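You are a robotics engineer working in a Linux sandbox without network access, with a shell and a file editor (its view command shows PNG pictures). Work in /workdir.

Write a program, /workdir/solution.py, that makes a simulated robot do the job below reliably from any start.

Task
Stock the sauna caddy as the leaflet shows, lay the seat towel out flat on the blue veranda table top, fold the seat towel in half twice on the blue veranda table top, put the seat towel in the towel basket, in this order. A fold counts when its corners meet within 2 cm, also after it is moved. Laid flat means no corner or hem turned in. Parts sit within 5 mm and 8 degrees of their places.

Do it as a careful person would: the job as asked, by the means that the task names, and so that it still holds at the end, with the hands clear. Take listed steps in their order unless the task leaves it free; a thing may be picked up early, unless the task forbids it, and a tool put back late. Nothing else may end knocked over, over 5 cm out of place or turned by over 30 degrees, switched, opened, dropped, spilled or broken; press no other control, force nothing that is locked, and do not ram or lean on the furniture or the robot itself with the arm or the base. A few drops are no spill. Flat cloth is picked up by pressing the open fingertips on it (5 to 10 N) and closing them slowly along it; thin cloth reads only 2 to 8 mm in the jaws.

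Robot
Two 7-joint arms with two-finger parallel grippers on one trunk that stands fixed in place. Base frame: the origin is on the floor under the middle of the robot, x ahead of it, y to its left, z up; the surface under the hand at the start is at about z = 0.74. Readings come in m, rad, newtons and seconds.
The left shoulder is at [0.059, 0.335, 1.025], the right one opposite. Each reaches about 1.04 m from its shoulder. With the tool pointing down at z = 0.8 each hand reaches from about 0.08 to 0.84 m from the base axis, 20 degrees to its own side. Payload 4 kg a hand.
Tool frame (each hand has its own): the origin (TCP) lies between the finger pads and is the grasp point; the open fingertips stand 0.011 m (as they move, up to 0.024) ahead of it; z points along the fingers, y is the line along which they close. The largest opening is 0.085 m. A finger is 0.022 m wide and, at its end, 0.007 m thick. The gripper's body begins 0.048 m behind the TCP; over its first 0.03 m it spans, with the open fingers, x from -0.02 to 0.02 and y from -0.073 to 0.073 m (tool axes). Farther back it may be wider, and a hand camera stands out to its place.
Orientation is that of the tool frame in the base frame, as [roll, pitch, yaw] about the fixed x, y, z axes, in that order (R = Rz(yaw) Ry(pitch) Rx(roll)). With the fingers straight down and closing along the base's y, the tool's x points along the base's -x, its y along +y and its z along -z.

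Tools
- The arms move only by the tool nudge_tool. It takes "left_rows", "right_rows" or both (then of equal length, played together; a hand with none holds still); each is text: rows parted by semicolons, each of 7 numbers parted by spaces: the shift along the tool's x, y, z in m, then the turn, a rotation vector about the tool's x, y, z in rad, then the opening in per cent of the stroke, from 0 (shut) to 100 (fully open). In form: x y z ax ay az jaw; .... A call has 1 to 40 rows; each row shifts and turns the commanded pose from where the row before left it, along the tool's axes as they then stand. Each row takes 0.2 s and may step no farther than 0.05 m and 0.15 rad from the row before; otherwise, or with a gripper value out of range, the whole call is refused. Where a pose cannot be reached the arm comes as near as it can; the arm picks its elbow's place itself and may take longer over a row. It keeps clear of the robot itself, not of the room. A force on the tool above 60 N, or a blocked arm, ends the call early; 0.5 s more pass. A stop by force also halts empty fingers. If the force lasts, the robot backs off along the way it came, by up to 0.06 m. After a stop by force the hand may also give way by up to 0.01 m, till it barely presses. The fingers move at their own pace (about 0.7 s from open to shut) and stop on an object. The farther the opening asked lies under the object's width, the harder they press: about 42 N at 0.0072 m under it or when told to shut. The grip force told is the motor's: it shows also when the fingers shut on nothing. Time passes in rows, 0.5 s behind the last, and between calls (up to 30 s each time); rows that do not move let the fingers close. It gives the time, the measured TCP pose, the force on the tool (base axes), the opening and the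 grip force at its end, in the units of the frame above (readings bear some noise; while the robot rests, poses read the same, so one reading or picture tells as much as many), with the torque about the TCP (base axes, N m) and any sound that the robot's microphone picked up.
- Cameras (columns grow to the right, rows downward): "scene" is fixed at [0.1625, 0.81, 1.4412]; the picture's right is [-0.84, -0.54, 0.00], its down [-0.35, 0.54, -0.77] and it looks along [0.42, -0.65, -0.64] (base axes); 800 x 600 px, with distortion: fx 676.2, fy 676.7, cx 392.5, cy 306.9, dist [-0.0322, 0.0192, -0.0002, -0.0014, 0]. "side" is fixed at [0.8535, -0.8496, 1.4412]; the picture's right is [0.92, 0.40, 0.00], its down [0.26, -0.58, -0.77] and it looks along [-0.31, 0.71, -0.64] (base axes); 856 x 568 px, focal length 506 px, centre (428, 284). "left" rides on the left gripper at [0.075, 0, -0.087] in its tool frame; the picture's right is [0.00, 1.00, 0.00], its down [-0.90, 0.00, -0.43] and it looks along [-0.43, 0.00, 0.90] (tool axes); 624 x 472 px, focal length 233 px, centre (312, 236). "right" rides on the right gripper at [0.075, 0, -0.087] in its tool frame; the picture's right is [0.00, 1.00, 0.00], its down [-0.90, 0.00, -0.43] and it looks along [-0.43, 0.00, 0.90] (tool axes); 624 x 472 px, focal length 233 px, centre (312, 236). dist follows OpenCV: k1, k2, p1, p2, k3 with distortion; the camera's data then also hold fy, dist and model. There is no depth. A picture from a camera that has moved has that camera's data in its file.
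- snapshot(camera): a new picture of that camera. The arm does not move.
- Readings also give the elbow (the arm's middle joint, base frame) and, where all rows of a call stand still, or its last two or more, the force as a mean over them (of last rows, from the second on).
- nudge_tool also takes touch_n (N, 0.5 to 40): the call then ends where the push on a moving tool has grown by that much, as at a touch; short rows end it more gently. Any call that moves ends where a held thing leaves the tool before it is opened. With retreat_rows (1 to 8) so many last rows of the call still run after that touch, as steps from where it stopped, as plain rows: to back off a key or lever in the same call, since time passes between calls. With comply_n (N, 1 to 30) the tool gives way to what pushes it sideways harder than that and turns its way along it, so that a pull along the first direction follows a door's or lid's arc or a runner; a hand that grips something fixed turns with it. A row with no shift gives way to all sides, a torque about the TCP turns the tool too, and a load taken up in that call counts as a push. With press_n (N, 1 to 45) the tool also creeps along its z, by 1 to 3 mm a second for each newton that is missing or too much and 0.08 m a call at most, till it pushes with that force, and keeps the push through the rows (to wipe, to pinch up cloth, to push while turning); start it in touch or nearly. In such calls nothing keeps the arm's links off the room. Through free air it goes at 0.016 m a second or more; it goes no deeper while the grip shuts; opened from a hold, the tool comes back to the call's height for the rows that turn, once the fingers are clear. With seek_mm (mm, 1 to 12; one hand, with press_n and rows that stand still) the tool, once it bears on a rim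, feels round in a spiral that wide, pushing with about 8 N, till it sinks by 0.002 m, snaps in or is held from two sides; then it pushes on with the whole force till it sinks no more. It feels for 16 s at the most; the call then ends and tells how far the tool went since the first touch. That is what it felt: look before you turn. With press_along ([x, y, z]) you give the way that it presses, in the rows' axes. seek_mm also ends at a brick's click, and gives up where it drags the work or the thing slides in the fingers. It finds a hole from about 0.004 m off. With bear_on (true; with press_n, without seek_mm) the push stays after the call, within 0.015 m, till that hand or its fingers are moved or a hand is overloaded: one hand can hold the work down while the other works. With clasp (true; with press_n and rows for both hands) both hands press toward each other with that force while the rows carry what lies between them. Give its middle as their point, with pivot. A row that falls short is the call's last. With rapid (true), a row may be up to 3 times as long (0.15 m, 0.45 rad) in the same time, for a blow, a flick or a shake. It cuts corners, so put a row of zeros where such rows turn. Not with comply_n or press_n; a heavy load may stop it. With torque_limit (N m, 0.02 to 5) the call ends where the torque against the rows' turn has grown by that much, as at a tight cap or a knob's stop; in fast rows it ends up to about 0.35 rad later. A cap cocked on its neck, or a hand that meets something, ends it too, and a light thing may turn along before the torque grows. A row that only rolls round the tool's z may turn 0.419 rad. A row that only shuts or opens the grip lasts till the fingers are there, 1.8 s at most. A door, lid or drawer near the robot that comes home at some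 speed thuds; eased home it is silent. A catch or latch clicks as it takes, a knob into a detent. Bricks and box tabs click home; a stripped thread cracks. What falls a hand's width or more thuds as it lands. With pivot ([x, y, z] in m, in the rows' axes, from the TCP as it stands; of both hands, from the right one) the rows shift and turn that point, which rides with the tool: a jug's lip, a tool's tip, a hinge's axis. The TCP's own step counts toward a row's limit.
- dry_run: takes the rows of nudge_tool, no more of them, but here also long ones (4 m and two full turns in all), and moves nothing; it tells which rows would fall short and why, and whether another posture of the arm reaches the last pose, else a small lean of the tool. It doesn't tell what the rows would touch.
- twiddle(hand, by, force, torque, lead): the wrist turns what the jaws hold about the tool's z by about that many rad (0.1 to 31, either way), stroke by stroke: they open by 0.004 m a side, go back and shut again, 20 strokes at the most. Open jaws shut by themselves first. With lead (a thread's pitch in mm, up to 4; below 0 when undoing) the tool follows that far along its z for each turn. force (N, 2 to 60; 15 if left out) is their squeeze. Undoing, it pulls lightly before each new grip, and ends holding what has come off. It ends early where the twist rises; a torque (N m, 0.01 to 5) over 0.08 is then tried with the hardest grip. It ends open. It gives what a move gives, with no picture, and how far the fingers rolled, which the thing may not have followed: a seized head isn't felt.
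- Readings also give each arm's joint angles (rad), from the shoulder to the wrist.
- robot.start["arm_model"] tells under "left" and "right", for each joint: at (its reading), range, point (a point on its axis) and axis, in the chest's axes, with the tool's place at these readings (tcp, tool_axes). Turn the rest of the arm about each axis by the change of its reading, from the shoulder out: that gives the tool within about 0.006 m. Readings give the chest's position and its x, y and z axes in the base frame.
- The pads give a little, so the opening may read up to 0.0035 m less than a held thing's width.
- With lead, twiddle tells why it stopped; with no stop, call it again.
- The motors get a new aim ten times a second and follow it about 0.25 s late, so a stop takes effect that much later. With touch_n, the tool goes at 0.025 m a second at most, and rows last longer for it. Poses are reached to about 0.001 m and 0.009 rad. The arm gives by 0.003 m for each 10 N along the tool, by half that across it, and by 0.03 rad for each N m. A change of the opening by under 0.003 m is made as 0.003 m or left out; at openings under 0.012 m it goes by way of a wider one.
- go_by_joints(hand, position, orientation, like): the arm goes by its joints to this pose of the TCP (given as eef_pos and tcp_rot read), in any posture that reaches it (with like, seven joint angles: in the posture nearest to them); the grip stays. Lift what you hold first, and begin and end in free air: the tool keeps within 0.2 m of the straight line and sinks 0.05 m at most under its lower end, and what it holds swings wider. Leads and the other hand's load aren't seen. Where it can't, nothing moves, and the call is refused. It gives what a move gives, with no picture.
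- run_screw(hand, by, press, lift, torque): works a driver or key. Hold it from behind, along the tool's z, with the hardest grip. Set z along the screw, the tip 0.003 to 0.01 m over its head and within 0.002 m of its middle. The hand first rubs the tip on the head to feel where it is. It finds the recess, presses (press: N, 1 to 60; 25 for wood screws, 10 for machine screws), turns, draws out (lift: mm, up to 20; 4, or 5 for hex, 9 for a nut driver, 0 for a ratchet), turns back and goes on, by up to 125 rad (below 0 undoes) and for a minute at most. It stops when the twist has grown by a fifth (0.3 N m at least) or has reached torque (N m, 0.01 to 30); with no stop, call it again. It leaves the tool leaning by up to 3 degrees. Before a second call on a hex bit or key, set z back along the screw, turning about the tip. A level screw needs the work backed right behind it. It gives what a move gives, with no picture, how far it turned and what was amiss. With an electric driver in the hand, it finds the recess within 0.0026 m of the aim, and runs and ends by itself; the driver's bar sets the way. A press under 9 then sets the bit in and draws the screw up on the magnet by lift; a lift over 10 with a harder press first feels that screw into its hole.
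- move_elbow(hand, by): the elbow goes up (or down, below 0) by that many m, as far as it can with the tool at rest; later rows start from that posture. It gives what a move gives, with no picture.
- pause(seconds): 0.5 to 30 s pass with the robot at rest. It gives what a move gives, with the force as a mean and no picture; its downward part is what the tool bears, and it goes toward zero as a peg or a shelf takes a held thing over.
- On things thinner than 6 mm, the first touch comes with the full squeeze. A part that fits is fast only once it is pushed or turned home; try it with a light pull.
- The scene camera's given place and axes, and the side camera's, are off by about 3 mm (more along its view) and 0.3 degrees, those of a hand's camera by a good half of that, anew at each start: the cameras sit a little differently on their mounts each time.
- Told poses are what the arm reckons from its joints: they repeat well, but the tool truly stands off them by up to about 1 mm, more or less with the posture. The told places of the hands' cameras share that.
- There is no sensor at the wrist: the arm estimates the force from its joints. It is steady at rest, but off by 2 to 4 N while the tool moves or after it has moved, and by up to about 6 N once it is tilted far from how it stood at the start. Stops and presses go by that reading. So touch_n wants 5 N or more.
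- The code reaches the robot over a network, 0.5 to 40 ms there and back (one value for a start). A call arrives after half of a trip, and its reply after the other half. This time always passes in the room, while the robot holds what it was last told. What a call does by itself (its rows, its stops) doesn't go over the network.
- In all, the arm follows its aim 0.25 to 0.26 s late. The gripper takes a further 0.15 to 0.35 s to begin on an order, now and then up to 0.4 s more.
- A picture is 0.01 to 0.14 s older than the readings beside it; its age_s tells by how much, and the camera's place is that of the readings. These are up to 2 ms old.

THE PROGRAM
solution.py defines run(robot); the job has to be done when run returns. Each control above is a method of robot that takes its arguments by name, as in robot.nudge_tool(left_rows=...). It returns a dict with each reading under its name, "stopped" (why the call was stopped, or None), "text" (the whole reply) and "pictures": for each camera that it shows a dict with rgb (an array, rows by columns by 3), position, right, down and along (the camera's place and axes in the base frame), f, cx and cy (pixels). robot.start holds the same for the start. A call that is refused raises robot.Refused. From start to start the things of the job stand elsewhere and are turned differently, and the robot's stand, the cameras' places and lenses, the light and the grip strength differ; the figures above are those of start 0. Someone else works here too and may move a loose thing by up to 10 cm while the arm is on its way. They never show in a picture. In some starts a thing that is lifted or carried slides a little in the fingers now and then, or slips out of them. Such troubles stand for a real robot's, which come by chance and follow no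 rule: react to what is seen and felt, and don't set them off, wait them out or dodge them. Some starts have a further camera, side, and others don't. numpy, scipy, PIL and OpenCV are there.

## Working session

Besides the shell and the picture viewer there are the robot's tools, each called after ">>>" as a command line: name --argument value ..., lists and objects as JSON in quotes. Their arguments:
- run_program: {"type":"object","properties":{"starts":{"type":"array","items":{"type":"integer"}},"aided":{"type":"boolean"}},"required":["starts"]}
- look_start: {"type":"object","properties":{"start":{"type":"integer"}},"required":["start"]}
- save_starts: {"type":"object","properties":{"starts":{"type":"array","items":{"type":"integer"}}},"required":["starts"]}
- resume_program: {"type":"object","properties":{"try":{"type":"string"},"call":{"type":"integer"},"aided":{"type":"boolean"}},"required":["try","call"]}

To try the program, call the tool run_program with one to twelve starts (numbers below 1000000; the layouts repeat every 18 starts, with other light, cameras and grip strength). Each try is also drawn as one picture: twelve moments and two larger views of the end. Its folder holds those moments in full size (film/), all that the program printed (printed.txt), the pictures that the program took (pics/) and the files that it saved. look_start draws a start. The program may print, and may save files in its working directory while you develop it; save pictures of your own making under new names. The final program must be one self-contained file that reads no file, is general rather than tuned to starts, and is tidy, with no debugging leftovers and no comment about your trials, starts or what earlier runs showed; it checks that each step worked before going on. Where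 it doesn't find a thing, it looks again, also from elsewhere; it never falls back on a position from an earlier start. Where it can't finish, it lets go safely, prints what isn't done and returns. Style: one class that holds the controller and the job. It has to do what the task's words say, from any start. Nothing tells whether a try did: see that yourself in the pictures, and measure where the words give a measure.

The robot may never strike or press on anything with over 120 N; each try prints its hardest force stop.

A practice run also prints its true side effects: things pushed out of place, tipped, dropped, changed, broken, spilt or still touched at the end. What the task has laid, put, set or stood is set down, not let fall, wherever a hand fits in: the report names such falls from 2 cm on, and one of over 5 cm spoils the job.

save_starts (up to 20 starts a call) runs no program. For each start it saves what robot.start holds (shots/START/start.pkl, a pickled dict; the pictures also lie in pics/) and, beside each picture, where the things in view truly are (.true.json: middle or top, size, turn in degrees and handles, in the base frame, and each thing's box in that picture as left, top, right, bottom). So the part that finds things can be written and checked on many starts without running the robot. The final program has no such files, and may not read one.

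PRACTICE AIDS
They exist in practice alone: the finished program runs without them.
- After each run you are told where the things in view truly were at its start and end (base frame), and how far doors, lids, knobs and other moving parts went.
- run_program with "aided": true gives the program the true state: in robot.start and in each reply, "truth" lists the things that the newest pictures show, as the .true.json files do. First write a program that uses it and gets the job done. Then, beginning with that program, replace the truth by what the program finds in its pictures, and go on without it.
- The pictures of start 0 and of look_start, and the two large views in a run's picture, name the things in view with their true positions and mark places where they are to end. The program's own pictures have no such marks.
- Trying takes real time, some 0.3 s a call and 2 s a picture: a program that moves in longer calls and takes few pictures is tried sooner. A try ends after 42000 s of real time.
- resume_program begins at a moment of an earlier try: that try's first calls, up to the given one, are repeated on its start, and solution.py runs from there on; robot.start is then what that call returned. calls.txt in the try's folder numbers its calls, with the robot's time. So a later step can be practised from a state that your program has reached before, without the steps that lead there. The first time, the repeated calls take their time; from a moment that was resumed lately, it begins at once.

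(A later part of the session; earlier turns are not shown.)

```bash
cd /workdir && sed -n 1,420p dev/core.py
```

```text
"""Stock the sauna caddy, then spread the seat towel, fold it twice and put it in its basket."""
import re
from collections import namedtuple
from itertools import product

import cv2
import numpy as np
from scipy.optimize import least_squares
from scipy.spatial.distance import cdist
from scipy.spatial.transform import Rotation

STEPS = ("stock the caddy", "lay the towel flat", "fold it once", "fold it again", "put it in the basket")
TABLE = 0.74
STROKE = 0.085
UP = np.array([0.0, 0.0, 1.0])
SIDE = {"left": 1.0, "right": -1.0}
OTHER = {"left": "right", "right": "left"}
SHOULDER = {"left": np.array([0.06, 0.335, 1.025]), "right": np.array([0.06, -0.335, 1.025])}
UPPER_ARM, FOREARM = 0.421, 0.314
POSTURE = [-0.2, 0.35, -0.5, 1.45, 0.2, 1.4, 2.4]

# A hand's pose. At yaw 0 the fingers close along y and the camera is on the robot's side;
# pitch leans the fingers away from the camera, roll leans them to the left.
Pose = namedtuple("Pose", "x y z yaw pitch roll gap", defaults=(0.0, 0.0, STROKE))

# Where both hands hold the towel: their middle, the fingertips' height over the table, the direction
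# from the right hand to the left one, their distance, and how far the fingers lean forward and toward each other.
Hold = namedtuple("Hold", "x y lift angle span tilt splay", defaults=(0.0, 0.0))

# A round part: its outline as (radius, height) from the foot up, the colour of each stretch of the
# outline and of the top, the height of the fingertips on it, and its hole in the caddy's axes.
Part = namedtuple("Part", "name outline colours tips hole")
CAN = ((0.024, 0), (0.0265, 0.004), (0.0265, 0.083), (0.024, 0.092))
BOTTLE = ((0.017, 0), (0.017, 0.033), (0.017, 0.055), (0.017, 0.063), (0.0105, 0.074), (0.0115, 0.077), (0.0115, 0.09))
POT = ((0.0205, 0), (0.0205, 0.04), (0.021, 0.041), (0.021, 0.052))
SOAP = ((0.022, 0), (0.023, 0.002), (0.023, 0.034), (0.0215, 0.036))
BRUSH = ((0.0225, 0), (0.0225, 0.015), (0.024, 0.017), (0.024, 0.03), (0.011, 0.037), (0.011, 0.052),
         (0.0155, 0.054), (0.0155, 0.062), (0.012, 0.066))
PARTS = (  # in the leaflet's order
    Part("first can", CAN, (None, "red", None, "metal"), 0.05, (-0.035, 0.12)),
    Part("second can", CAN, (None, "red", None, "metal"), 0.05, (0.035, 0.12)),
    Part("green bottle", BOTTLE, ("green", None, "green", "green", None, "black", "black"), 0.036, (0.035, 0.043)),
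    Part("brown bottle", BOTTLE, ("brown", None, "brown", "brown", None, "black", "black"), 0.036, (-0.035, 0.043)),
    Part("balm pot", POT, ("white", None, "blue", "blue"), 0.026, (0.035, -0.034)),
    Part("grey bottle", BOTTLE, ("grey", None, "grey", "grey", None, "black", "black"), 0.036, (-0.035, -0.034)),
    Part("soap", SOAP, (None, "yellow", None, "yellow"), 0.0215, (-0.035, -0.111)),
    Part("brush", BRUSH, (None,) + ("wood",) * 8, 0.0215, (0.035, -0.111)),
)
CADDY_SIZE = (0.144, 0.32)
CADDY_TOP = TABLE + 0.022
CADDY_FLOOR = TABLE + 0.008
HOLE_PLAY = 0.0015
TALLEST = TABLE + 0.1
LEAFLET = (0.181, 0.42, 0.265)  # depth, width and height of the leaning sheet
BASKET = (0.275, 0.225, 0.04)
TABLE_DEPTH = 0.69
CROSSBAR = 0.19  # how far forward the bar reaches on which the arms stand
TOWEL = (0.43, 0.33)
HALF = (0.43, 0.165)
QUARTER = (0.215, 0.165)
STRIPE_PITCH = 0.068
CELL = 0.0015  # the grain of the towel's maps
LEAN = 0.5  # how far the fingers lean forward as they let a pinch go, so that it unfolds outward
LAYER = 0.0024
LIP = 0.021  # how much of a hem stands between the fingers once it is turned up
OVERHANG = 0.013  # how far an edge stands out over the table's to be scooped
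STAGGER = 0.0025  # how much shorter each further layer may be
NEAREST = 0.225  # where the table's edge is so near that the hands can only scoop side by side straight ahead
SQUEEZED = {1: 0.0007, 2: 0.0019, 4: 0.0033}  # the least that the jaws read on so many layers
# The ways of the fingertip that scoops an edge up and lets it go: how far inside, how high, the opening, and the lean inward.
SCOOP = np.array([(-12, 14, 60, 0), (-5, 2, 85, 320), (1, -18, 85, 320), (4, -18, 85, 320), (5.5, -13, 85, 320), (7, -8, 85, 320),
                  (8.5, -3, 85, 320), (10, 2, 85, 320), *np.linspace((12, 7, 78, 320), (21, 8, 0, 320), 12), (21, 8, 0, 320)]) / 1000
UNSCOOP = np.array([(12, 8, 30, 320), (0, 8, 30, 200), (-12, 8, 30, 150), (-12, 14, 60, 0)]) / 1000
# The ways of a held edge, in lengths of the cloth that hangs from it. A swing: how far before the crease, how high, and
# what share of their last lean the fingers have. A descent: how far from where it hung, how high, and the fingers' lean.
SWING = ((0.8, 0.33, -0.1), (0.61, 0.57, -0.1), (0.35, 0.76, -0.05), (0.1, 0.86, 0.0), (-0.1, 0.87, 0.1), (-0.35, 0.78, 0.3),
         (-0.6, 0.6, 0.55), (-0.82, 0.37, 0.75), (-0.97, 0.13, 1.0), (-1.0, 0.0, 1.0))
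DESCENT = ((0, 1.3, 0), (0, 1.0, 0), (0.15, 0.92, 0), (0.45, 0.73, 0.1), (0.75, 0.44, 0.2), (0.95, 0.13, 0.35), (1.04, 0, 0.35))
LEAVE = ((0.0, 0.0), (0.012, 0.002), (0.025, 0.007), (0.028, 0.03))  # how far ahead and how high a hand goes as it lets an edge go
READY = Hold(0.45, 0.0, 0.25, np.pi / 2, 0.5)
PIN = 0.072  # how far inside a tip the cloth is pinned for ironing
SKIM = 0.004  # how far over the cloth the ironing finger passes
FLAT = 0.01  # how much a flat towel's outline may lack at a corner
PATIENCE = 1500  # seconds after which the towel is not opened anew
SQUARE = np.array([(-0.5, -0.5), (0.5, -0.5), (0.5, 0.5), (-0.5, 0.5)])

# Cloth as seen from above: its outline (counter-clockwise) and area, a map of its red stripes with the
# place of that map's first cell, and whether the picture's border cuts it.
Cloth = namedtuple("Cloth", "outline area origin red cut")

# A hem as a polyline with the cloth on its left, the length of cloth that hangs from it, and how whole it looks.
Hem = namedtuple("Hem", "line drop merit")

# The holds of a lay: where the cloth is taken, lifted, drawn down, and left.
Lay = namedtuple("Lay", "grip up down off")

# Colours as the middle and the spread of log(red / green), log(blue / green) and log(brightness).
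COLOURS = {
    "table": ((-0.42, 0.26, -0.7), (0.14, 0.09, 0.6)), "black": ((0.06, -0.03, -1.45), (0.14, 0.12, 0.4)),
    "blue": ((-0.42, 0.41, -0.22), (0.15, 0.09, 0.25)), "brown": ((0.37, -0.28, -1.2), (0.14, 0.2, 0.4)),
    "green": ((-0.53, -0.42, -1.1), (0.16, 0.18, 0.45)), "grey": ((-0.02, 0.03, -0.8), (0.09, 0.08, 0.35)),
    "metal": ((0.32, -0.3, -0.55), (0.18, 0.24, 0.35)), "red": ((1.1, 0.27, -0.7), (0.35, 0.16, 0.4)),
    "white": ((0.02, -0.03, -0.45), (0.08, 0.08, 0.45)), "wood": ((0.33, -0.5, -0.3), (0.08, 0.11, 0.4)),
    "yellow": ((0.07, -0.52, -0.2), (0.09, 0.2, 0.3)),
}


def spin(angle):
    """The matrix that turns plane vectors by an angle."""
    c, s = np.cos(angle), np.sin(angle)
    return np.array([[c, -s], [s, c]])


def heading(angle):
    return np.stack([np.cos(angle), np.sin(angle)], -1)


def bearing(vector):
    return np.arctan2(vector[1], vector[0])


def wrap(angle):
    return (angle + np.pi) % (2 * np.pi) - np.pi


def unit(vectors):
    return vectors / np.maximum(np.linalg.norm(vectors, axis=-1, keepdims=True), 1e-12)


def raised(points, z):
    """Plane points as space points at a height."""
    points = np.asarray(points, float)
    return np.concatenate([points, np.broadcast_to(z, points.shape[:-1])[..., None]], -1)


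def tool_axes(pose):
    return Rotation.from_euler("ZYX", [pose.yaw, -pose.pitch, pose.roll]).as_matrix() * [-1, 1, -1]


def row_text(start, poses):
    """The rows that lead a tool from a start (place and axes) through some poses."""
    frames = [start] + [(np.array(pose[:3]), tool_axes(pose)) for pose in poses]
    steps = [np.r_[(place - last_place) @ last_axes, Rotation.from_matrix(last_axes.T @ axes).as_rotvec()]
             for (last_place, last_axes), (place, axes) in zip(frames, frames[1:])]
    return "; ".join(" ".join(f"{value:.5f}" for value in step) + f" {100 * np.clip(pose.gap / STROKE, 0, 1):.1f}"
                     for step, pose in zip(steps, poses))


def tip_reach(gap):
    """How far the fingertips stand ahead of the grasp point."""
    return np.sqrt(0.057 ** 2 - (max(gap, 0.0) / 2 - 0.005) ** 2) - 0.0325


def hand_boxes(gap):
    """The hand as boxes (low corner, high corner) in the tool's axes; the first six are the fingers."""
    tip, half = tip_reach(gap), max(gap, 0.0) / 2
    finger = [((-0.011, half, tip - 0.042), (0.011, half + 0.015, tip)),
              ((-0.02, half + 0.004, tip - 0.062), (0.02, half + 0.034, tip - 0.04)),
              ((-0.02, 0.0, -0.1), (0.02, 0.058 + half / 3, -0.048))]
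    mirrored = [((a[0], -b[1], a[2]), (b[0], -a[1], b[2])) for a, b in finger]
    body = [((-0.058, -0.025, -0.12), (0.0, 0.025, -0.079)), ((-0.04, -0.04, -0.2), (0.04, 0.04, -0.098)),
            ((0.066, -0.016, -0.115), (0.102, 0.016, -0.079)), ((0.0, -0.047, -0.175), (0.082, 0.047, -0.132))]
    return np.array(finger + mirrored + body)


def box_points(boxes, spacing):
    """Points that fill boxes, corners included."""
    clouds = []
    for low, high in boxes:
        ticks = [np.linspace(a, b, 2 + int((b - a) / spacing)) for a, b in zip(low, high)]
        clouds.append(np.stack(np.meshgrid(*ticks), -1).reshape(-1, 3))
    return np.vstack(clouds)


def radius(part):
    return max(r for r, _ in part.outline)


def height(part):
    return part.outline[-1][1]


def project(view, points):
    """Pixels (column, row) of space points."""
    local = (points - view["origin"]) @ view["axes"].T
    return view["centre"] + view["f"] * local[..., :2] / np.maximum(local[..., 2:], 1e-3)


def sample(image, pixels):
    """An image's values at pixels; zero outside it."""
    flat = np.ascontiguousarray(pixels, np.float32).reshape(-1, 2)
    rows = -(-len(flat) // 1024)
    grid = np.resize(flat, (rows, 1024, 2))
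    values = cv2.remap(image, grid, None, cv2.INTER_LINEAR, borderMode=cv2.BORDER_CONSTANT)
    return values.reshape(rows * 1024, -1)[:len(flat)].reshape(pixels.shape[:-1] + image.shape[2:])


def plane_grid(low, high, cell):
    """Plane points whose first index runs along x and whose second along y."""
    return np.stack(np.meshgrid(np.arange(low[0], high[0], cell), np.arange(low[1], high[1], cell), indexing="ij"), -1)


def remounted(view, mount):
    """The view with its camera shifted and turned on its mount."""
    told_origin, told_axes = view["told"]
    return dict(view, origin=told_origin + mount[:3] @ told_axes,
                axes=Rotation.from_rotvec(mount[3:]).as_matrix() @ told_axes)


def image_normals(view, points, tangents):
    """Pixels of points on an edge, and the edge's normals in the picture."""
    pixels = project(view, points)
    along = unit(project(view, points + 1e-4 * tangents) - pixels)
    return pixels, along[:, ::-1] * [-1, 1]


def caddy_edges():
    """Points on the edges of the caddy's top, and tangents that have the wood on their left."""
    points, tangents = [], []
    corners = np.array([(-1, -1), (1, -1), (1, 1), (-1, 1)]) * CADDY_SIZE / 2
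    for a, b in zip(corners, np.roll(corners, -1, 0)):
        shares = np.linspace(0.04, 0.96, int(np.linalg.norm(b - a) / 0.008))[:, None]
        points.append(a + shares * (b - a))
        tangents.append(unit(b - a) + 0 * shares)
    angles = np.linspace(0, 2 * np.pi, 24, endpoint=False)
    for part in PARTS:
        points.append(part.hole + (radius(part) + HOLE_PLAY) * heading(angles))
        tangents.append(heading(angles - np.pi / 2))
    return np.vstack(points), np.vstack(tangents)


def placed(frame, points):
    """Points given in the axes of a frame (x, y, yaw), in the base frame."""
    return frame[:2] + np.asarray(points) @ spin(frame[2]).T


def within(frame, points):
    """Points of the base frame in the axes of a frame."""
    return (np.asarray(points) - frame[:2]) @ spin(frame[2])


def part_contour(part, foot, axis, eye):
    """The edges of a part that show from an eye point: points and tangents."""
    r, h = np.array(part.outline).T
    toward = eye - foot
    across = toward - axis * (toward @ axis)
    u = unit(across + 1e-9 * np.cross(axis, [0.3, 0.5, 0.8]))
    v = np.cross(axis, u)
    points, tangents = [], []
    angles = np.linspace(0, 2 * np.pi, 40, endpoint=False)[:, None]
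    ring, round_ring = np.cos(angles) * u + np.sin(angles) * v, np.cos(angles) * v - np.sin(angles) * u
    slopes = np.arctan2(np.diff(r), np.diff(h))
    for i in range(len(r)):
        if i in (0, len(r) - 1) or slopes[i - 1] - slopes[i] > 0.2:
            points.append(foot + h[i] * axis + r[i] * ring)
            tangents.append(round_ring)
    for i in np.flatnonzero((np.abs(slopes) < 0.05) & (np.diff(h) > 0.005)):
        if np.linalg.norm(across) > r[i]:
            graze = np.arccos(r[i] / np.linalg.norm(across))
            levels = np.arange(h[i] + 0.002, h[i + 1], 0.004)[:, None]
            for angle in (graze, -graze):
                points.append(foot + levels * axis + r[i] * (np.cos(angle) * u + np.sin(angle) * v))
                tangents.append(axis + 0 * levels)
    points, tangents = np.vstack(points), np.vstack(tangents)
    sight = points[:, None] - foot + np.linspace(0.001, 0.1, 50)[:, None] * unit(eye - points)[:, None]
    level = sight @ axis
    spread = np.linalg.norm(sight - level[..., None] * axis, axis=-1)
    shown = ~np.any(spread < np.interp(level, h, r, left=0, right=0) - 0.0004, axis=1)
    return points[shown], tangents[shown]


def likeness(view, colour):
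    """How much each pixel looks like a colour rather than like the table or anything else (0 to 1)."""
    def density(name):
        middle, spread = np.float32(COLOURS[name])
        return np.exp(-0.5 * np.sum(((view["tint"] - middle) / spread) ** 2, axis=-1))

    if colour not in view:
        view[colour] = density(colour) / (density(colour) + (colour != "table") * density("table") + 0.05)
    return view[colour]


def part_skin(part):
    """Spots on a part: colour, radius, angle from the viewer's side, height, outward and upward normal."""
    spots = [(part.colours[-1], 0.65 * part.outline[-1][0], angle, height(part), 0.0, 1.0) for angle in range(6)]
    for (r0, h0), (r1, h1), colour in zip(part.outline, part.outline[1:], part.colours):
        length = np.hypot(r1 - r0, h1 - h0)
        for share in ((0.5,) if length < 0.02 else (0.2, 0.5, 0.8)) if colour else ():
            spots += [(colour, r0 + share * (r1 - r0), angle, h0 + share * (h1 - h0), (h1 - h0) / length, (r0 - r1) / length)
                      for angle in (-0.8, 0.0, 0.8)]
    return spots


def colour_match(views, part, feet):
    """How well the pictures show a part's colours where it would stand on each of the feet (0 to 1)."""
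    total, weights = 0.0, 0.0
    for view in views:
        toward = view["origin"] - feet
        azimuth, toward = np.arctan2(toward[..., 1], toward[..., 0]), unit(toward)
        for colour, r, angle, h, outward, upward in part_skin(part):
            out = heading(azimuth + angle)
            pixels = project(view, feet + raised(r * out, h))
            facing = np.maximum(np.sum(raised(outward * out, upward) * toward, axis=-1) - 0.15, 0)
            weight = facing * sample(view["free"], pixels) * (0.3 if colour in ("black", "metal") else 1.0)
            weight = weight * (sample(view["rgb"], pixels).min(-1) < 0.8)  # glare tells nothing
            total, weights = total + weight * sample(likeness(view, colour), pixels), weights + weight
    return (total + 0.3) / (weights + 1.0)


def ring_match(views, part, grid, cell):
    """How well the pictures show a part's top and widest rim as circles round each point of a grid."""
    total, weights = 0.0, 0.0
    for r, h in {part.outline[-1], max(part.outline)}:
        patch = plane_grid((-20 * cell,) * 2, (20.5 * cell,) * 2, cell)
        ring = np.exp(-0.5 * ((np.linalg.norm(patch, axis=-1) - r) / (0.6 * cell)) ** 2)
        ring, double = np.float32(ring / ring.sum()), np.float32(2 * np.arctan2(patch[..., 1], patch[..., 0]))
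        for view in views:
            pixels = project(view, raised(grid, TABLE + h))
            gx, gy = np.gradient(sample(view["soft"], pixels), axis=(0, 1))
            free = sample(view["free"], pixels)
            scale = free / (np.sum(gx * gx + gy * gy, axis=-1) + 0.03 ** 2)
            total = total + (cv2.filter2D(scale * np.sum(gx * gx - gy * gy, axis=-1), -1, ring * np.cos(double))
                             + cv2.filter2D(scale * np.sum(2 * gx * gy, axis=-1), -1, ring * np.sin(double)))
            weights = weights + cv2.filter2D(free, -1, ring)
    return total / (weights + 1.0)


def peaks(image, count, spacing):
    """Indices of an image's highest local maxima."""
    image = np.float32(image)
    found = np.argwhere(image == cv2.dilate(image, np.ones((2 * spacing + 1,) * 2, np.uint8)))
    return tuple(found[np.argsort(-image[tuple(found.T)])[:count]].T)


def edge_support(view, points, tangents, shifts):
    """How much of an outline, moved by each of the shifts, lies on the picture's edges, and how much is in view."""
    _, normals = image_normals(view, points, tangents)
    pixels = project(view, points + shifts[:, None])
    gx, gy = sample(view["gx"], pixels), sample(view["gy"], pixels)
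    across = np.linalg.norm(gx * normals[:, :1] + gy * normals[:, 1:], axis=-1)
    along = np.linalg.norm(gx * normals[:, 1:] - gy * normals[:, :1], axis=-1)
    strength = np.maximum(across - along, 0)
    free = sample(view["free"], pixels)
    return np.mean(free * strength / (strength + 0.04), axis=1), free.mean(1)


def locate_part(views, part, foot, span):
    """Lay an upright part's outline on the pictures' edges, up to a span from a foot. Returns foot and support."""
    for reach, cell in ((span, max(span / 12, 0.001)), (max(span / 10, 0.001), 0.00025)):
        shifts = raised(plane_grid((-reach, -reach), (reach + cell / 2,) * 2, cell).reshape(-1, 2), 0.0)
        on_edges, in_view = np.sum([edge_support(view, *part_contour(part, foot, UP, view["origin"]), shifts)
                                    for view in views], axis=0)
        support = on_edges / np.maximum(in_view, 0.4 * len(views))
        foot = foot + shifts[np.argmax(support)]
    return foot, support.max()


def rim(corners, count):
    """Points along a flat outline's sides, away from its corners, and directions that lead inward."""
    points, inward = [], []
    for a, b, c in zip(corners, np.roll(corners, -1, 0), np.roll(corners, -2, 0)):
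        shares = np.linspace(0.12, 0.88, count)[:, None]
        points.append(a + shares * (b - a))
        inward.append(unit(c - b) + 0 * shares)
    return np.vstack(points), np.vstack(inward)


def fit_outline(views, shade, corners, low, high):
    """The frame (x, y, yaw) between two bounds in which a light rectangle stands out best, and how well."""
    points, inward = rim(np.array(corners), 6)
    images = [shade(view["soft"]) for view in views]
    for cell in (0.012, 0.004, 0.0015):
        shifts = raised(plane_grid(low, high, cell).reshape(-1, 1, 2), 0.0)
        best = (-1.0, None)
        for yaw in np.arange(low[2], high[2], 5 * cell):
            turn = Rotation.from_rotvec(yaw * UP).as_matrix()
            total, weights = 0.0, 0.0
            for view, image in zip(views, images):
                inner, outer = (project(view, shifts + (points + way * (cell + 0.001) * inward) @ turn.T) for way in (1, -1))
                free = sample(view["free"], inner) * sample(view["free"], outer)
                total = total + np.sum(free * np.tanh(10 * (sample(image, inner) - sample(image, outer))), axis=1)
                weights = weights + free.sum(1)
            merit = total / (weights + 3.0 * len(views))
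            if merit.max() > best[0]:
                best = merit.max(), np.r_[shifts[np.argmax(merit), 0, :2], yaw]
        low, high = (best[1] + way * cell * np.array([1.2, 1.2, 6]) for way in (-1, 1))
    return best[1], best[0]


def find_leaflet(views):
    depth, width, top = LEAFLET
    corners = [(0, -width / 2, TABLE), (depth, -width / 2, TABLE + top), (depth, width / 2, TABLE + top), (0, width / 2, TABLE)]
    return fit_outline(views, lambda soft: soft.min(-1), corners, (0.5, -0.1, -0.4), (0.95, 0.7, 0.4))


def find_basket(views, low=(0.3, -0.65, -0.8), high=(0.8, -0.1, 0.8)):
    corners = np.array([(-0.5, -0.5, 1), (0.5, -0.5, 1), (0.5, 0.5, 1), (-0.5, 0.5, 1)]) * BASKET + TABLE * UP
    return fit_outline(views, lambda soft: soft[..., 0] - 0.5 * soft[..., 2], corners, low, high)


def warmth(view, grid, z=TABLE + 0.003):
    """For the points of a level grid: log(red / blue), log(red / green), red, and whether they are in view."""
    pixels = project(view, raised(grid, z))
    red, green, blue = np.moveaxis(np.log(sample(view["rgb"], pixels) + 0.02), -1, 0)
    return cv2.GaussianBlur(red - blue, (0, 0), 0.8), red - green, np.exp(red), sample(view["free"], pixels) > 0.5


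def table_front(view):
    """The x of the table's front edge, or None if too little of it shows."""
    grid = plane_grid((0.1, -0.4), (0.7, 0.4), 0.003)
    warm, _, _, shown = warmth(view, grid)
    blue = cv2.morphologyEx(np.uint8(shown & (warm < np.percentile(warm[shown], 8) + 0.3)), cv2.MORPH_OPEN, np.ones((9, 9)))
    first = blue.argmax(0)
    edge = grid[first[(first > 3) & shown[first - 3, np.arange(len(first))]], 0, 0]
    return np.percentile(edge, 30) if len(edge) > 40 else None


def sight_corner(view, corner, side, z):
    """Where the far edge and a side edge (1 left, -1 right) of cloth meet, near an expected corner."""
    across = np.arange(-0.03, 0.0301, 0.001)
```

```bash
cd /workdir && sed -n 420,1010p dev/core.py | head -c 29500
```

```text
    across = np.arange(-0.03, 0.0301, 0.001)
    ways = np.array([(1.0, 0.0), (0.0, side)])
    for outward, along in (ways, ways[::-1], ways):
        warm = warmth(view, corner + across[:, None] * outward - np.arange(0.012, 0.04, 0.002)[:, None, None] * along, z)[0]
        table = np.median(warm[:, -4:])
        cloth = np.cumsum((warm > table + 0.5 * max(np.percentile(warm[:, :8], 30) - table, 0.4))[:, ::-1], axis=1) > 0
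        corner = corner + (across[0] + 0.001 * np.median(cloth.sum(1) - 0.5)) * outward
    return corner


def map_cloth(view, grid, clear):
    """The largest red-striped thing that lies on the clear part of the blue table, or None."""
    warm, redness, light, shown = warmth(view, grid)
    clear = clear & shown
    table = np.percentile(warm[clear], 20) if clear.any() else 0.0
    other = clear & (warm > table + 0.35)
    if other.sum() < 3000:
        return None
    lit = light > 0.38 * np.percentile(light[other], 95)  # the table is warm too where it lies in deep shadow
    mask = np.uint8(clear & lit & (warm > 0.4 * table + 0.6 * np.median(warm[other & lit])))
    mask = cv2.morphologyEx(cv2.morphologyEx(mask, cv2.MORPH_CLOSE, np.ones((3, 3))), cv2.MORPH_OPEN, np.ones((2, 2)))
    stripes = redness > np.median(redness[other & lit]) + 0.35
    contours = cv2.findContours(mask, cv2.RETR_EXTERNAL, cv2.CHAIN_APPROX_NONE)[0]
    for contour in sorted(contours, key=cv2.contourArea, reverse=True)[:3]:
        mask = cv2.drawContours(np.zeros_like(mask), [contour], 0, 1, cv2.FILLED)
        if np.sum(mask & stripes) > 100:
            return Cloth(grid[0, 0] + contour[:, 0, ::-1] * CELL, mask.sum() * CELL ** 2, grid[0, 0],
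                         np.float32(mask & stripes), np.any(cv2.dilate(mask, np.ones((7, 7))) & ~shown))
    return None


def spaced(outline, step):
    """A closed outline's points at equal steps."""
    closed = np.vstack([outline, outline[:1]])
    way = np.r_[0, np.cumsum(np.linalg.norm(np.diff(closed, axis=0), axis=1))]
    ticks = np.arange(0, way[-1], step)
    return np.stack([np.interp(ticks, way, column) for column in closed.T], -1)


def vertices(outline, play):
    """The corners of the polygon that follows an outline within some play."""
    return cv2.approxPolyDP(np.float32(outline), play, True)[:, 0].astype(float)


def leftward(vector):
    return unit(vector)[..., ::-1] * [-1, 1]


def red_along(cloth, line, depths):
    """For points along a polyline with the cloth on its left: whether red lies at any of some depths inside."""
    length = np.linalg.norm(np.diff(line, axis=0), axis=1).sum()
    probes = spaced(line, 0.002)[:int(length / 0.002) + 1, None] + np.array(depths)[:, None] * leftward(line[-1] - line[0])
    return sample(cloth.red, ((probes - cloth.origin) / CELL)[..., ::-1]).max(1) > 0.5


def leg(cloth, point, reach):
    """The way from a point of the outline to the one that lies a reach farther along it (or back, below 0)."""
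    onward = np.roll(cloth.outline, -np.linalg.norm(cloth.outline - point, axis=1).argmin(), 0)[::int(np.sign(reach))]
    return onward[np.argmax(np.linalg.norm(onward - point, axis=1) > abs(reach))] - point


def bluntness(cloth, point, reaches):
    """How far the outline is from a square corner with straight legs at a point (rad)."""
    ahead, behind = (np.array([bearing(leg(cloth, point, way * reach)) for reach in reaches]) for way in (1, -1))
    return np.abs(wrap(behind[:, None] - ahead - np.pi / 2)).max()


def find_hems(cloth):
    """Stretches of the outline that look like hems; the stripes run along the short hems and across the long ones."""
    corners = vertices(cloth.outline, 0.003)
    blunt = np.array([min(bluntness(cloth, corner, (0.025, 0.06)), 1.0) for corner in corners])
    hems = []
    for first in range(len(corners)):
        for count in range(2, min(len(corners), 10) + 1):
            chosen = (first + np.arange(count)) % len(corners)
            line = corners[chosen]
            chord = np.linalg.norm(line[-1] - line[0])
            if not 0.235 < chord < TOWEL[0] + 0.025 or np.any(unit(np.diff(line, axis=0)) @ unit(line[-1] - line[0]) < 0.7):
                continue
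            flaws = 0.15 * blunt[chosen[[0, -1]]].sum() + 2 * np.abs((line - line[0]) @ leftward(line[-1] - line[0])).max()
            lined = red_along(cloth, line, np.arange(0.001, 0.022, 0.002)).mean()
            crossings = 0.002 * np.diff(np.flatnonzero(np.diff(np.int8(red_along(cloth, line, (0.012, 0.014)))) > 0))
            if lined > 0.8 and chord < TOWEL[1] + 0.025:
                hems.append(Hem(line, TOWEL[0], chord / TOWEL[1] - flaws - (1 - lined)))
            elif chord > 0.8 * TOWEL[0] and np.sum(np.abs(crossings - STRIPE_PITCH) < 0.007) >= 4:
                hems.append(Hem(line, TOWEL[1], chord / TOWEL[0] - flaws))
    return hems


def find_corners(cloth):
    """Places where the outline shows one of the towel's own corners, and the way from each into the cloth."""
    found = []
    for point in vertices(cloth.outline, 0.003):
        ahead, behind = leg(cloth, point, 0.035), leg(cloth, point, -0.035)
        lined = [red_along(cloth, point + np.array(line), np.arange(0.001, 0.022, 0.002)).mean()
                 for line in ((0.15 * ahead, ahead), (behind, 0.15 * behind))]
        if bluntness(cloth, point, (0.018, 0.035)) < 0.45 and max(lined) > 0.85 and min(lined) < 0.7:
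            found.append((point, unit(unit(ahead) + unit(behind))))
    return found


def find_tip(cloth, direction):
    """The outline's farthest point in a direction, and the way from there into the cloth."""
    tip = cloth.outline[np.argmax(cloth.outline @ direction)]
    ahead, behind = bearing(leg(cloth, tip, 0.035)), bearing(leg(cloth, tip, -0.035))
    return tip, heading(ahead + (behind - ahead) % (2 * np.pi) / 2)


def fit_sheet(cloth):
    """The four corners of straight sides laid along the outline, and how far the outline strays from them."""
    points = spaced(cloth.outline, 0.003)
    corners = cv2.boxPoints(cv2.minAreaRect(np.float32(points))).astype(float)
    for _ in range(3):
        normals = leftward(np.roll(corners, -1, 0) - corners)
        nearest = np.abs(np.sum((points[:, None] - corners) * normals, axis=-1)).argmin(1)
        if np.bincount(nearest, minlength=4).min() < 5:
            break
        lines = np.array([cv2.fitLine(np.float32(1000 * points[nearest == side]), cv2.DIST_L1, 0, 0.01, 0.01)[:, 0]
                          for side in range(4)])
        normals = leftward(lines[:, :2])
        levels = np.sum(normals * lines[:, 2:], axis=1) / 1000
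        corners = np.array([np.linalg.lstsq(normals[[side - 1, side]], levels[[side - 1, side]], rcond=None)[0]
                            for side in range(4)])
    strays = np.linalg.norm(spaced(corners, 0.002)[:, None] - points, axis=-1)
    return corners, max(strays.min(0).max(), strays.min(1).max())


def edges(corners, way):
    """A sheet's rear and front edge along a way, each from its right end to its left one."""
    pairs = np.split(corners[np.argsort(corners @ way)], 2)
    return np.array([pair[np.argsort(pair @ leftward(way))] for pair in pairs])


def inset(edge, distance):
    """The point of an edge at a distance from its start, or from its end if the distance is below 0."""
    return edge[int(distance < 0)] + distance * unit(edge[1] - edge[0])


def squared(corners, side, size):
    """A folded sheet's corners as its open side (0 right, 1 left) tells them; the creases stand too high to be measured."""
    near, far = edges(corners, heading(0.0))[:, side]
    return placed(np.r_[(near + far) / 2, bearing(far - near)], (SQUARE + (0.0, 0.5 - side)) * size)


def hold_between(left, right):
    """The hold whose fingertips are at two points, given as x, y and height over the table."""
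    return Hold(*(left + right) / 2, np.pi / 2 + wrap(bearing(left - right) - np.pi / 2), np.linalg.norm(left - right))


def forward(hold):
    return heading(hold.angle - np.pi / 2)


def wrist(pose):
    return pose[:3] - 0.31 * tool_axes(pose)[:, 2]


def forearm(hand, pose):
    """Points along a forearm whose elbow is up."""
    arm = wrist(pose) - SHOULDER[hand]
    span = np.linalg.norm(arm)
    along = min((span ** 2 + UPPER_ARM ** 2 - FOREARM ** 2) / (2 * span), UPPER_ARM)
    elbow = along * unit(arm) + np.sqrt(UPPER_ARM ** 2 - along ** 2) * unit(np.cross(arm, np.cross(UP, arm)))
    return SHOULDER[hand] + np.linspace(elbow, arm, 20)


def shifted(hold, step, rise=0.0):
    return hold._replace(x=hold.x + step[0], y=hold.y + step[1], lift=hold.lift + rise)


class SaunaJob:
    """The controller of both arms and the job that they do."""

    def __init__(self, robot):
        self.robot = robot
        self.state = robot.start
        self.mount = {hand: np.zeros(6) for hand in SIDE}
        self.goal = {hand: Pose(0, 0, 0, 0.0) for hand in SIDE}
        for hand in SIDE:
            self.resync(hand)
        self.caddy = None
        self.leaflet = None
        self.basket = None
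        self.front = None
        self.site = None
        self.hold = None
        self.lip = LIP
        self.twist = {}
        self.last_lay = None
        self.stalled = 0
        self.balked = []
        self.loose = {}
        self.stocked = []
        self.done = 0

    # ---- arms ----

    def tool(self, hand):
        """The measured place and axes of a tool."""
        return (np.array(self.state[hand + "_eef_pos"]),
                Rotation.from_euler("xyz", self.state[hand + "_tcp_rot"]).as_matrix())

    def width(self, hand):
        return self.state[hand + "_gripper_width"]

    def resync(self, hand):
        """Take the measured pose as the hand's goal."""
        place, axes = self.tool(hand)
        yaw, pitch, roll = Rotation.from_matrix(axes * [-1, 1, -1]).as_euler("ZYX")
        old = self.goal[hand]
        self.goal[hand] = Pose(*place, old.yaw + wrap(yaw - old.yaw), -pitch, roll, old.gap)

    def move(self, paths, pace=0.045, rest=0, stroking=False, **options):
        """Lead each hand of `paths` through its list of poses. Returns whether they arrived.

        Hands that are stroking go on when the robot stops them because cloth has slid off their fingers."""
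        at = {hand: self.tool(hand) for hand in paths}
        rows = [{hand: Pose(*at[hand][0], *self.goal[hand][3:]) for hand in paths}]
        for leg in zip(*paths.values()):
            begin, change = rows[-1], {hand: np.subtract(end, rows[-1][hand]) for hand, end in zip(paths, leg)}
            count = int(np.ceil(max(max(np.linalg.norm(way[:3]) / pace, np.linalg.norm(way[3:6]) / 0.12, 1) for way in change.values())))
            rows += [{hand: Pose(*(begin[hand] + share * change[hand]))._replace(gap=end.gap) for hand, end in zip(paths, leg)}
                     for share in np.arange(1, count + 1) / count]
        self.goal.update(rows[-1])
        rows = rows[1:] + rows[-1:] * rest
        while rows:
            texts = {hand + "_rows": row_text(at[hand], [row[hand] for row in rows[:40]]) for hand in paths}
            self.state = self.robot.nudge_tool(**texts, **options)
            slid = stroking and re.search(r"row (\d+).*left the tool", self.state["stopped"] or "")
            if slid:
                at, rows = {hand: self.tool(hand) for hand in paths}, rows[max(int(slid[1]) - 1, 1):]
            elif self.state["stopped"] or any(np.linalg.norm(self.tool(hand)[0] - pose[:3]) > 0.015 for hand, pose in rows[:40][-1].items()):
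                break
            else:
                at, rows = {hand: (pose[:3], tool_axes(pose)) for hand, pose in rows[:40][-1].items()}, rows[40:]
        arrived = not (rows and self.state["stopped"])
        for hand in paths:
            (place, axes), goal = self.tool(hand), self.goal[hand]
            miss = np.linalg.norm(place - goal[:3])
            if self.state["stopped"] or miss > 0.01 or Rotation.from_matrix(axes.T @ tool_axes(goal)).magnitude() > 0.025:
                self.resync(hand)
            arrived = arrived and miss < 0.015
        return arrived

    def go(self, hand, *poses, **options):
        return self.move({hand: poses}, **options)

    def rise(self, hand, z):
        if self.goal[hand].z < z:
            self.go(hand, self.goal[hand]._replace(z=z))

    def set_gap(self, hand, gap, rest=1):
        """Move only the fingers."""
        self.goal[hand] = self.goal[hand]._replace(gap=gap)
        row = f"0 0 0 0 0 0 {100 * np.clip(gap / STROKE, 0, 1):.1f}"
        self.state = self.robot.nudge_tool(**{hand + "_rows": "; ".join([row] * (1 + rest))})

    def wrist_yaw(self, hand, place, yaw):
        """The turn equal to yaw that the wrist can reach at a place, and how far it is from the wrist's ends."""
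        azimuth = bearing(np.subtract(place[:2], SHOULDER[hand][:2]))
        wound = (SIDE[hand] * (yaw - azimuth) + 0.3) % (2 * np.pi) - 0.3
        return azimuth + SIDE[hand] * wound, min(wound - 0.12, 5.45 - wound)

    def spare_reach(self, hand, pose):
        """How far a pose lies inside what the arm's length and the wrist's bend allow."""
        arm = wrist(pose) - SHOULDER[hand]
        span = np.linalg.norm(arm)
        slant = np.arccos(np.clip((span ** 2 + FOREARM ** 2 - UPPER_ARM ** 2) / (2 * span * FOREARM), -1, 1))
        return min(0.728 - span, span - 0.245, 0.2 * (1.95 + slant - np.arccos(arm @ tool_axes(pose)[:, 2] / span)))

    def park_pose(self, hand):
        return Pose(0.4, 0.3 * SIDE[hand], 1.12, 0.2 * SIDE[hand], gap=self.goal[hand].gap)

    def home(self, hand):
        """Go to the parking place in the usual posture."""
        pose = self.park_pose(hand)
        self.rise(hand, 1.05)
        try:
            self.state = self.robot.go_by_joints(hand=hand, position=list(pose[:3]), like=POSTURE,
                                                 orientation=Rotation.from_matrix(tool_axes(pose)).as_euler("xyz").tolist())
        except self.robot.Refused:
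            self.go(hand, pose)
        else:
            self.goal[hand] = pose
            self.resync(hand)

    # ---- pictures ----

    def look(self, hand):
        """A picture from a hand's camera, with its gradients and a mask of what the fingers leave free."""
        picture = self.robot.snapshot(camera=hand)["pictures"][hand]
        return self.make_view(hand, picture, self.tool(hand), self.width(hand))

    def make_view(self, hand, picture, tool, gap):
        rgb = np.asarray(picture["rgb"], np.float32) / 255
        told = np.array(picture["position"]), np.array([picture[key] for key in ("right", "down", "along")])
        view = remounted(dict(hand=hand, rgb=rgb, told=told, f=picture["f"], tool=tool,
                              centre=np.array([picture["cx"], picture["cy"]]) - 0.5), self.mount[hand])
        soft = view["soft"] = cv2.GaussianBlur(np.sqrt(rgb), (0, 0), 0.7)
        view["gx"], view["gy"] = (cv2.Sobel(soft, cv2.CV_32F, *order) / 8 for order in ((1, 0), (0, 1)))
        logs = np.log(soft ** 2 + 0.02)
        view["tint"] = np.dstack([logs[..., 0] - logs[..., 1], logs[..., 2] - logs[..., 1], logs.max(-1)])
        free = np.ones(rgb.shape[:2], np.float32)
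        for box in hand_boxes(gap)[:6]:
            corners = project(view, tool[0] + box_points([box], 1.0) @ tool[1].T)
            cv2.fillConvexPoly(free, cv2.convexHull(corners.astype(np.int32)), 0)
        view["free"] = cv2.erode(free, np.ones((9, 9), np.uint8), borderType=cv2.BORDER_CONSTANT, borderValue=0)
        return view

    # ---- the caddy ----

    def spot_caddy(self, view):
        """The caddy's frame by a match of its light top and dark holes, and how good the match is."""
        cell = 0.004
        grid = plane_grid(view["origin"][:2] - 0.6, view["origin"][:2] + 0.6, cell)
        pixels = project(view, raised(grid, CADDY_TOP))
        red = np.sqrt(cv2.GaussianBlur(view["rgb"][..., 0], (0, 0), 1.0))
        free = sample(view["free"], pixels)
        image = free * sample(red, pixels) + (1 - free) * 0.6
        patch = plane_grid((-0.184, -0.184), (0.186, 0.186), cell)
        best = (-1.0, None)
        for yaw in np.arange(0, 2 * np.pi, np.pi / 36):
            local = patch @ spin(yaw)
            outside = (np.abs(local) - np.array(CADDY_SIZE) / 2).max(-1)
            wood = outside < 0
            for part in PARTS:
                wood &= np.linalg.norm(local - part.hole, axis=-1) > radius(part) + HOLE_PLAY
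            counted = (outside < 0.012).astype(np.float32)
            stencil = counted * (wood - wood.sum() / counted.sum()).astype(np.float32)
            total, squares = (cv2.filter2D(values, -1, counted) for values in (image, image ** 2))
            spread = np.sqrt(np.maximum(squares - total ** 2 / counted.sum(), 0) + 0.002 * counted.sum())
            match = cv2.filter2D(image, -1, stencil) / (spread * np.linalg.norm(stencil))
            peak = np.unravel_index(np.argmax(match), match.shape)
            if match[peak] > best[0]:
                best = match[peak], np.r_[grid[peak], yaw]
        return best[1], best[0]

    def caddy_hits(self, view, frame, reach):
        """Where the caddy's edges show near their expected pixels: indices, pixels and normals."""
        points, tangents = caddy_edges()
        pixels, normals = image_normals(view, raised(placed(frame, points), CADDY_TOP), raised(tangents @ spin(frame[2]).T, 0))
        offsets = np.arange(-reach - 1, reach + 1.01, 0.5)
        lines = pixels[:, None] + offsets[:, None] * normals[:, None]
        profile = sample(cv2.GaussianBlur(view["rgb"][..., 0], (0, 0), 0.6), lines)
        fall = profile[:, :-2] - profile[:, 2:]
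        peak = 1 + np.argmax(fall[:, 1:-1], axis=1)
        before, at, after = (fall[np.arange(len(fall)), peak + k] for k in (-1, 0, 1))
        offset = offsets[peak + 1] + 0.25 * np.clip((after - before) / np.maximum(2 * at - before - after, 1e-6), -1, 1)
        clear = sample(view["free"], lines).min(1) > 0.5
        found = np.flatnonzero(clear & (at > 0.02) & (at >= before) & (at >= after))
        return found, (pixels + offset[:, None] * normals)[found], normals[found], clear.sum()

    def fit_caddy(self, views, frame, reaches=(5, 2.5, 1.5), calibrate=False):
        """Fit the caddy's frame to its edges, and the camera's mount too if asked. Returns frame and support."""
        hand, points = views[0]["hand"], caddy_edges()[0]
        values = np.r_[frame, 0.0, self.mount[hand]]
        free = 10 if calibrate else 4
        doubt = np.r_[0.02, 0.02, 0.2, 0.3, 0.002, 0.002, 0.004, [0.004] * 3]
        expected = np.r_[frame, np.zeros(7)]

        def misses(trial, hits, softness):
            trial = np.r_[trial, values[free:]]
            rims = raised(placed(trial, points), CADDY_TOP)
            gaps = np.concatenate([((project(remounted(view, trial[4:]), rims[found]) - pixels) * normals).sum(1) + trial[3]
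                                   for view, (found, pixels, normals, _) in zip(views, hits)])
            return np.r_[gaps / (1 + (gaps / softness) ** 2) ** 0.35, 0.6 * ((trial - expected) / doubt)[:free]]

        for reach in reaches:
            hits = [self.caddy_hits(remounted(view, values[4:]), values, reach) for view in views]
            fit = least_squares(misses, values[:free], args=(hits, reach / 4), x_scale=doubt[:free], max_nfev=15)
            values[:free] = fit.x
        support = np.sum(np.abs(misses(fit.x, hits, np.inf)[:-free]) < 0.7) / max(sum(hit[3] for hit in hits), 60)
        if calibrate and support > 0.5 and np.all(np.abs(values[4:]) < 4 * doubt[4:]):
            self.mount[hand] = values[4:]
        return values[:3], support

    def find_caddy(self, view):
        """The caddy's frame in a picture, tried both ways round, and its support."""
        frame = self.spot_caddy(view)[0]
        flipped = np.r_[placed(frame, (0, 0.009)), frame[2] + np.pi]
        guesses = [frame, flipped] + ([] if self.caddy is None else [self.caddy])
        return max((self.fit_caddy([view], guess) for guess in guesses), key=lambda fit: fit[1])

    def calibrate(self, views):
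        """See the caddy from three more sides, to learn its place and how the left camera truly sits."""
        views = list(views)
        base = self.wrist_yaw("left", self.caddy, bearing(self.caddy[:2] - SHOULDER["left"][:2]) + 0.25)[0]
        for turn, z in ((0.0, 0.97), (1.5, 0.92), (3.0, 0.95)):
            self.go("left", Pose(*self.caddy[:2], z, base + turn), rest=2)
            views.append(self.look("left"))
        frame, support = self.fit_caddy(views, self.caddy, (8, 4, 2, 1.5), calibrate=True)
        self.note("calibrated", frame, support, self.mount["left"] * 1000)
        if self.mount["left"].any():
            self.caddy = frame

    # ---- picking and placing ----

    def obstacles(self, spared):
        """All but one part, as upright posts: rows of x, y, radius, top."""
        posts = [(*place, radius(part), TABLE + height(part)) for part, place in self.loose.items() if part != spared]
        posts += [(*placed(self.caddy, part.hole), radius(part), CADDY_FLOOR + height(part))
                  for part in self.stocked if part != spared]
        if self.leaflet is not None:
            face = plane_grid((0.0, -0.21), (0.181, 0.211), 0.015).reshape(-1, 2)
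            posts += list(np.c_[placed(self.leaflet, face), np.full(len(face), 0.01), TABLE + 0.015 + 1.45 * face[:, 0]])
        if self.basket is not None:
            posts += [(*place, 0.005, TABLE + BASKET[2]) for place in spaced(placed(self.basket, SQUARE * BASKET[:2]), 0.01)]
            posts += [(*place, 0.003, CADDY_TOP) for place in spaced(placed(self.caddy, SQUARE * CADDY_SIZE), 0.01)]
        return np.array(posts).reshape(-1, 4)

    def clearance(self, pose, cloud, posts):
        """The least distance between a hand's points at a pose and the posts."""
        points = pose[:3] + cloud @ tool_axes(pose).T
        beside = np.linalg.norm(points[:, None, :2] - posts[:, :2], axis=-1) - posts[:, 2]
        return np.maximum(beside, points[:, None, 2] - posts[:, 3]).min(initial=1.0)

    def plan_grip(self, part, foot, pitches, play):
        """The pose in which the left hand best holds a part that stands at a place."""
        gap = 2 * radius(part) + 2 * play
        cloud = np.vstack([box_points(hand_boxes(gap)[:6], 0.012), box_points(hand_boxes(gap)[6:], 0.025)])
        posts = self.obstacles(part)
        posts = posts[np.linalg.norm(posts[:, :2] - foot[:2], axis=1) < 0.2]
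        best = (-np.inf, None)
        for pitch in pitches:
            level = foot[2] + part.tips + 0.011 * abs(np.sin(pitch)) + tip_reach(2 * radius(part)) * np.cos(pitch)
            for angle in np.arange(0, 2 * np.pi, np.pi / 24):
                yaw, slack = self.wrist_yaw("left", foot, angle)
                pose = Pose(*foot[:2], level, yaw, pitch, 0.0, gap)
                spare = self.spare_reach("left", pose._replace(z=level + TALLEST + 0.02 - TABLE))
                if slack > 0 and spare > 0:
                    merit = (min(self.clearance(pose, cloud, posts), 0.018) - 0.012 * abs(pitch)
                             - 0.0008 * abs(yaw - self.goal["left"].yaw) - 0.0004 * abs(yaw - 1.5))
                    if merit > best[0]:
                        best = merit, pose
        return best[1]

    def survey(self, turn):
        """Pictures of the table's left half; each turn takes them from other places."""
        views = []
        dx, dy = 0.05 * min(turn, 1) * heading(2.4 * turn)
        self.home("left")
        for x, y, pitch in ((0.38, 0.42, 0.2), (0.35, 0.26, 0.1), (0.38, 0.06, 0.2), (0.57, 0.1, 0.0), (0.58, 0.42, 0.0)):
            place = np.array([x + dx, y + dy])
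            self.go("left", Pose(*place, 1.07, max(bearing(place - SHOULDER["left"][:2]) + 0.25, 0.0), pitch), rest=1)
            views.append(self.look("left"))
        return views

    def find_parts(self, views):
        """Note where the parts stand that are not yet in the caddy."""
        grid = plane_grid((0.18, -0.25), (0.9, 0.76), 0.002)
        taken = (np.abs(within(self.caddy, grid)) < np.add(CADDY_SIZE, 0.03) / 2).all(-1)
        if self.leaflet is not None:
            local = within(self.leaflet, grid)
            taken |= (local[..., 0] > -0.01) & (np.abs(local[..., 1]) < LEAFLET[1] / 2)
        guesses = []
        for part in PARTS:
            if part not in self.stocked:
                rings = ring_match(views, part, grid, 0.002) * ~taken
                best = peaks(rings, 60, 5)
                feet = raised(grid[best], TABLE)
                for foot in feet[np.argsort(-rings[best] * (0.15 + colour_match(views, part, feet)))[:5]]:
                    foot, support = locate_part(views, part, foot, 0.005)
                    guesses.append((support ** 2 * colour_match(views, part, foot[None])[0], support, part, foot[:2]))
        self.loose = {}
        for merit, support, part, place in sorted(guesses, key=lambda guess: -guess[0]):
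            apart = all(np.linalg.norm(place - other) > 0.03 for other in self.loose.values())
            if part not in self.loose and apart and support > 0.3 and merit > 0.035:
                self.loose[part] = place
                self.note("found", part.name, place, round(support, 2), round(merit, 3))

    def take_stock(self, turn):
        """Find the caddy, the leaflet and the loose parts. Returns whether the caddy was found."""
        views = self.survey(turn)
        leaflet, contrast = find_leaflet(views)
        if contrast > 0.3:
            self.leaflet = leaflet
        caddy, support = max((self.find_caddy(view) for view in (views[0], views[-1])), key=lambda fit: fit[1])
        self.note("leaflet", leaflet, round(contrast, 2), "caddy", caddy, round(support, 2))
        if support < 0.45:
            return False
        self.caddy = caddy
        if not self.mount["left"].any():
            self.calibrate([views[0], views[-1]])
            views = [remounted(view, self.mount["left"]) for view in views]
        self.find_parts(views)
        return True

    def holds(self, part):
        return abs(self.width("left") - 2 * radius(part) + 0.001) < 0.0035

    def pick(self, part):
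        """Grip a standing part. Returns the hand's pose, or None if the part is not where it was."""
        foot = raised(self.loose[part], TABLE)
        grip = self.plan_grip(part, foot, (0.0, 0.2, -0.2, 0.35, -0.35), 0.008)
        if grip is None:
            return None
        hover = grip._replace(z=TALLEST + 0.045 + 0.04 * abs(grip.pitch))
        now = self.goal["left"]
        self.go("left", now._replace(z=max(now.z, hover.z)), hover, rest=1)
        seen, support = locate_part([self.look("left")], part, foot, 0.012)
        self.note("hover", part.name, np.round(grip, 3), np.round((seen - foot) * 1000, 1), round(support, 2))
        if support < 0.3:
            return None
        grip = grip._replace(x=seen[0], y=seen[1])
        self.go("left", grip._replace(z=hover.z - 0.015))
        if self.go("left", grip, touch_n=8):
            self.set_gap("left", 2 * radius(part) - 0.006)
            self.note("shut", self.width("left"), self.state["left_finger_force"])
            if self.holds(part):
                return self.goal["left"]
            self.set_gap("left", grip.gap)
        self.go("left", self.goal["left"]._replace(z=hover.z))
        return None

    def check_caddy(self):
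        """Look whether the caddy still stands where it stood, and follow it if it has moved a little."""
        frame, support = self.fit_caddy([self.look("left")], self.caddy, (4, 2, 1.5))
        self.note("caddy", np.round((frame - self.caddy) * 1000, 1), round(support, 2))
        if support > 0.4:
            self.caddy = frame
        return support > 0.25 and np.linalg.norm(frame[:2] - self.caddy[:2]) < 0.0015

    def seat(self, part, pose):
        """Lower the held part into its hole, feeling round it if the part meets the rim."""
        hole = placed(self.caddy, part.hole)
        for offset in ((0, 0), (0.002, 0), (-0.002, 0), (0, 0.002), (0, -0.002), (0.004, 0), (-0.004, 0)):
            x, y = placed(np.r_[hole, pose.yaw], offset)
            aim = pose._replace(x=x, y=y)
            self.go("left", self.goal["left"]._replace(z=pose.z + 0.024), aim._replace(z=pose.z + 0.024), rest=1)
            self.go("left", aim._replace(z=pose.z - 0.004), touch_n=6)
            self.note("down", offset, np.round((self.tool("left")[0] - aim[:3]) * 1000, 1))
            if self.tool("left")[0][2] < pose.z + 0.011:
                return True
        return False

    def let_go(self, part):
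        self.set_gap("left", 2 * radius(part) + 0.008)
        self.rise("left", TALLEST + 0.045 + 0.04 * abs(self.goal["left"].pitch))

    def stock(self, part):
        """Move a part from the table to its hole. Returns whether it sits there."""
        grip = self.pick(part)
        if grip is None:
            return False
        hole = raised(placed(self.caddy, part.hole), CADDY_FLOOR)
        pose = self.plan_grip(part, hole, (grip.pitch,), 0.004)
        lifted = grip._replace(z=grip.z + TALLEST + 0.012 - TABLE)
        if pose is not None and self.go("left", lifted) and self.holds(part):
            pose = pose._replace(gap=grip.gap)
            if self.go("left", pose._replace(z=lifted.z), rest=1) and self.holds(part) and self.check_caddy():
                x, y = placed(self.caddy, part.hole)
                self.go("left", pose._replace(x=x, 
```

>>> resume_program --try "113_start58" --call 213 --aided true

```text
start 58: the program ran to its end; ended at 649 s after 158 calls; force stops 0; side effects: none; picture: runs/128_start58/film.png
truly, at the start (base frame, m): sauna caddy middle [0.492, 0.472, 0.751], turned 64.0 degrees; brown scent bottle middle [0.674, 0.213, 0.785], turned 88.0 degrees; green scent bottle middle [0.622, 0.141, 0.785], turned -108.0 degrees; grey scent bottle middle [0.534, 0.16, 0.785], turned 113.0 degrees; foot balm pot middle [0.396, 0.123, 0.766], turned 169.0 degrees; round yellow soap middle [0.348, 0.047, 0.758], turned -174.0 degrees; round bath brush middle [0.362, 0.207, 0.773], turned -112.0 degrees; berry cordial can middle [0.523, 0.257, 0.786], turned -95.0 degrees; berry cordial can middle [0.642, 0.049, 0.786], turned -125.0 degrees; seat towel middle [0.446, -0.065, 0.759], its own corners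 [[0.456, 0.04, 0.741], [0.511, -0.108, 0.741], [0.392, -0.18, 0.742], [0.347, -0.013, 0.756]], 27% lying open; blue veranda table top top [0.62, 0.0, 0.74], turned -90.0 degrees; towel basket top [0.488, -0.379, 0.745], turned -107.0 degrees; towel basket middle [0.488, -0.379, 0.76], turned -107.0 degrees; sauna caddy leaflet middle [0.845, 0.383, 0.873], turned -89.0 degrees
truly, at the end (base frame, m): sauna caddy middle [0.492, 0.472, 0.751], turned 64.0 degrees; brown scent bottle middle [0.438, 0.459, 0.793], turned 57.0 degrees; green scent bottle middle [0.467, 0.523, 0.793], turned -4.0 degrees; grey scent bottle middle [0.506, 0.426, 0.793], turned 113.0 degrees; foot balm pot middle [0.537, 0.488, 0.774], turned 168.0 degrees; round yellow soap middle [0.576, 0.392, 0.766], turned -174.0 degrees; round bath brush middle [0.606, 0.454, 0.781], turned -112.0 degrees; berry cordial can middle [0.369, 0.492, 0.794], turned -94.0 degrees; berry cordial can middle [0.399, 0.556, 0.794], turned 167.0 degrees; seat towel middle [0.58, -0.009, 0.748], its own corners [[0.624, 0.079, 0.744], [0.625, 0.078, 0.742], [0.628, 0.075, 0.741], [0.546, 0.02, 0.753]], 22% lying open; blue veranda table top top [0.62, 0.0, 0.74], turned -90.0 degrees; towel basket top [0.488, -0.379, 0.745], turned -107.0 degrees; towel basket middle [0.488, -0.379, 0.76], turned -107.0 degrees
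```

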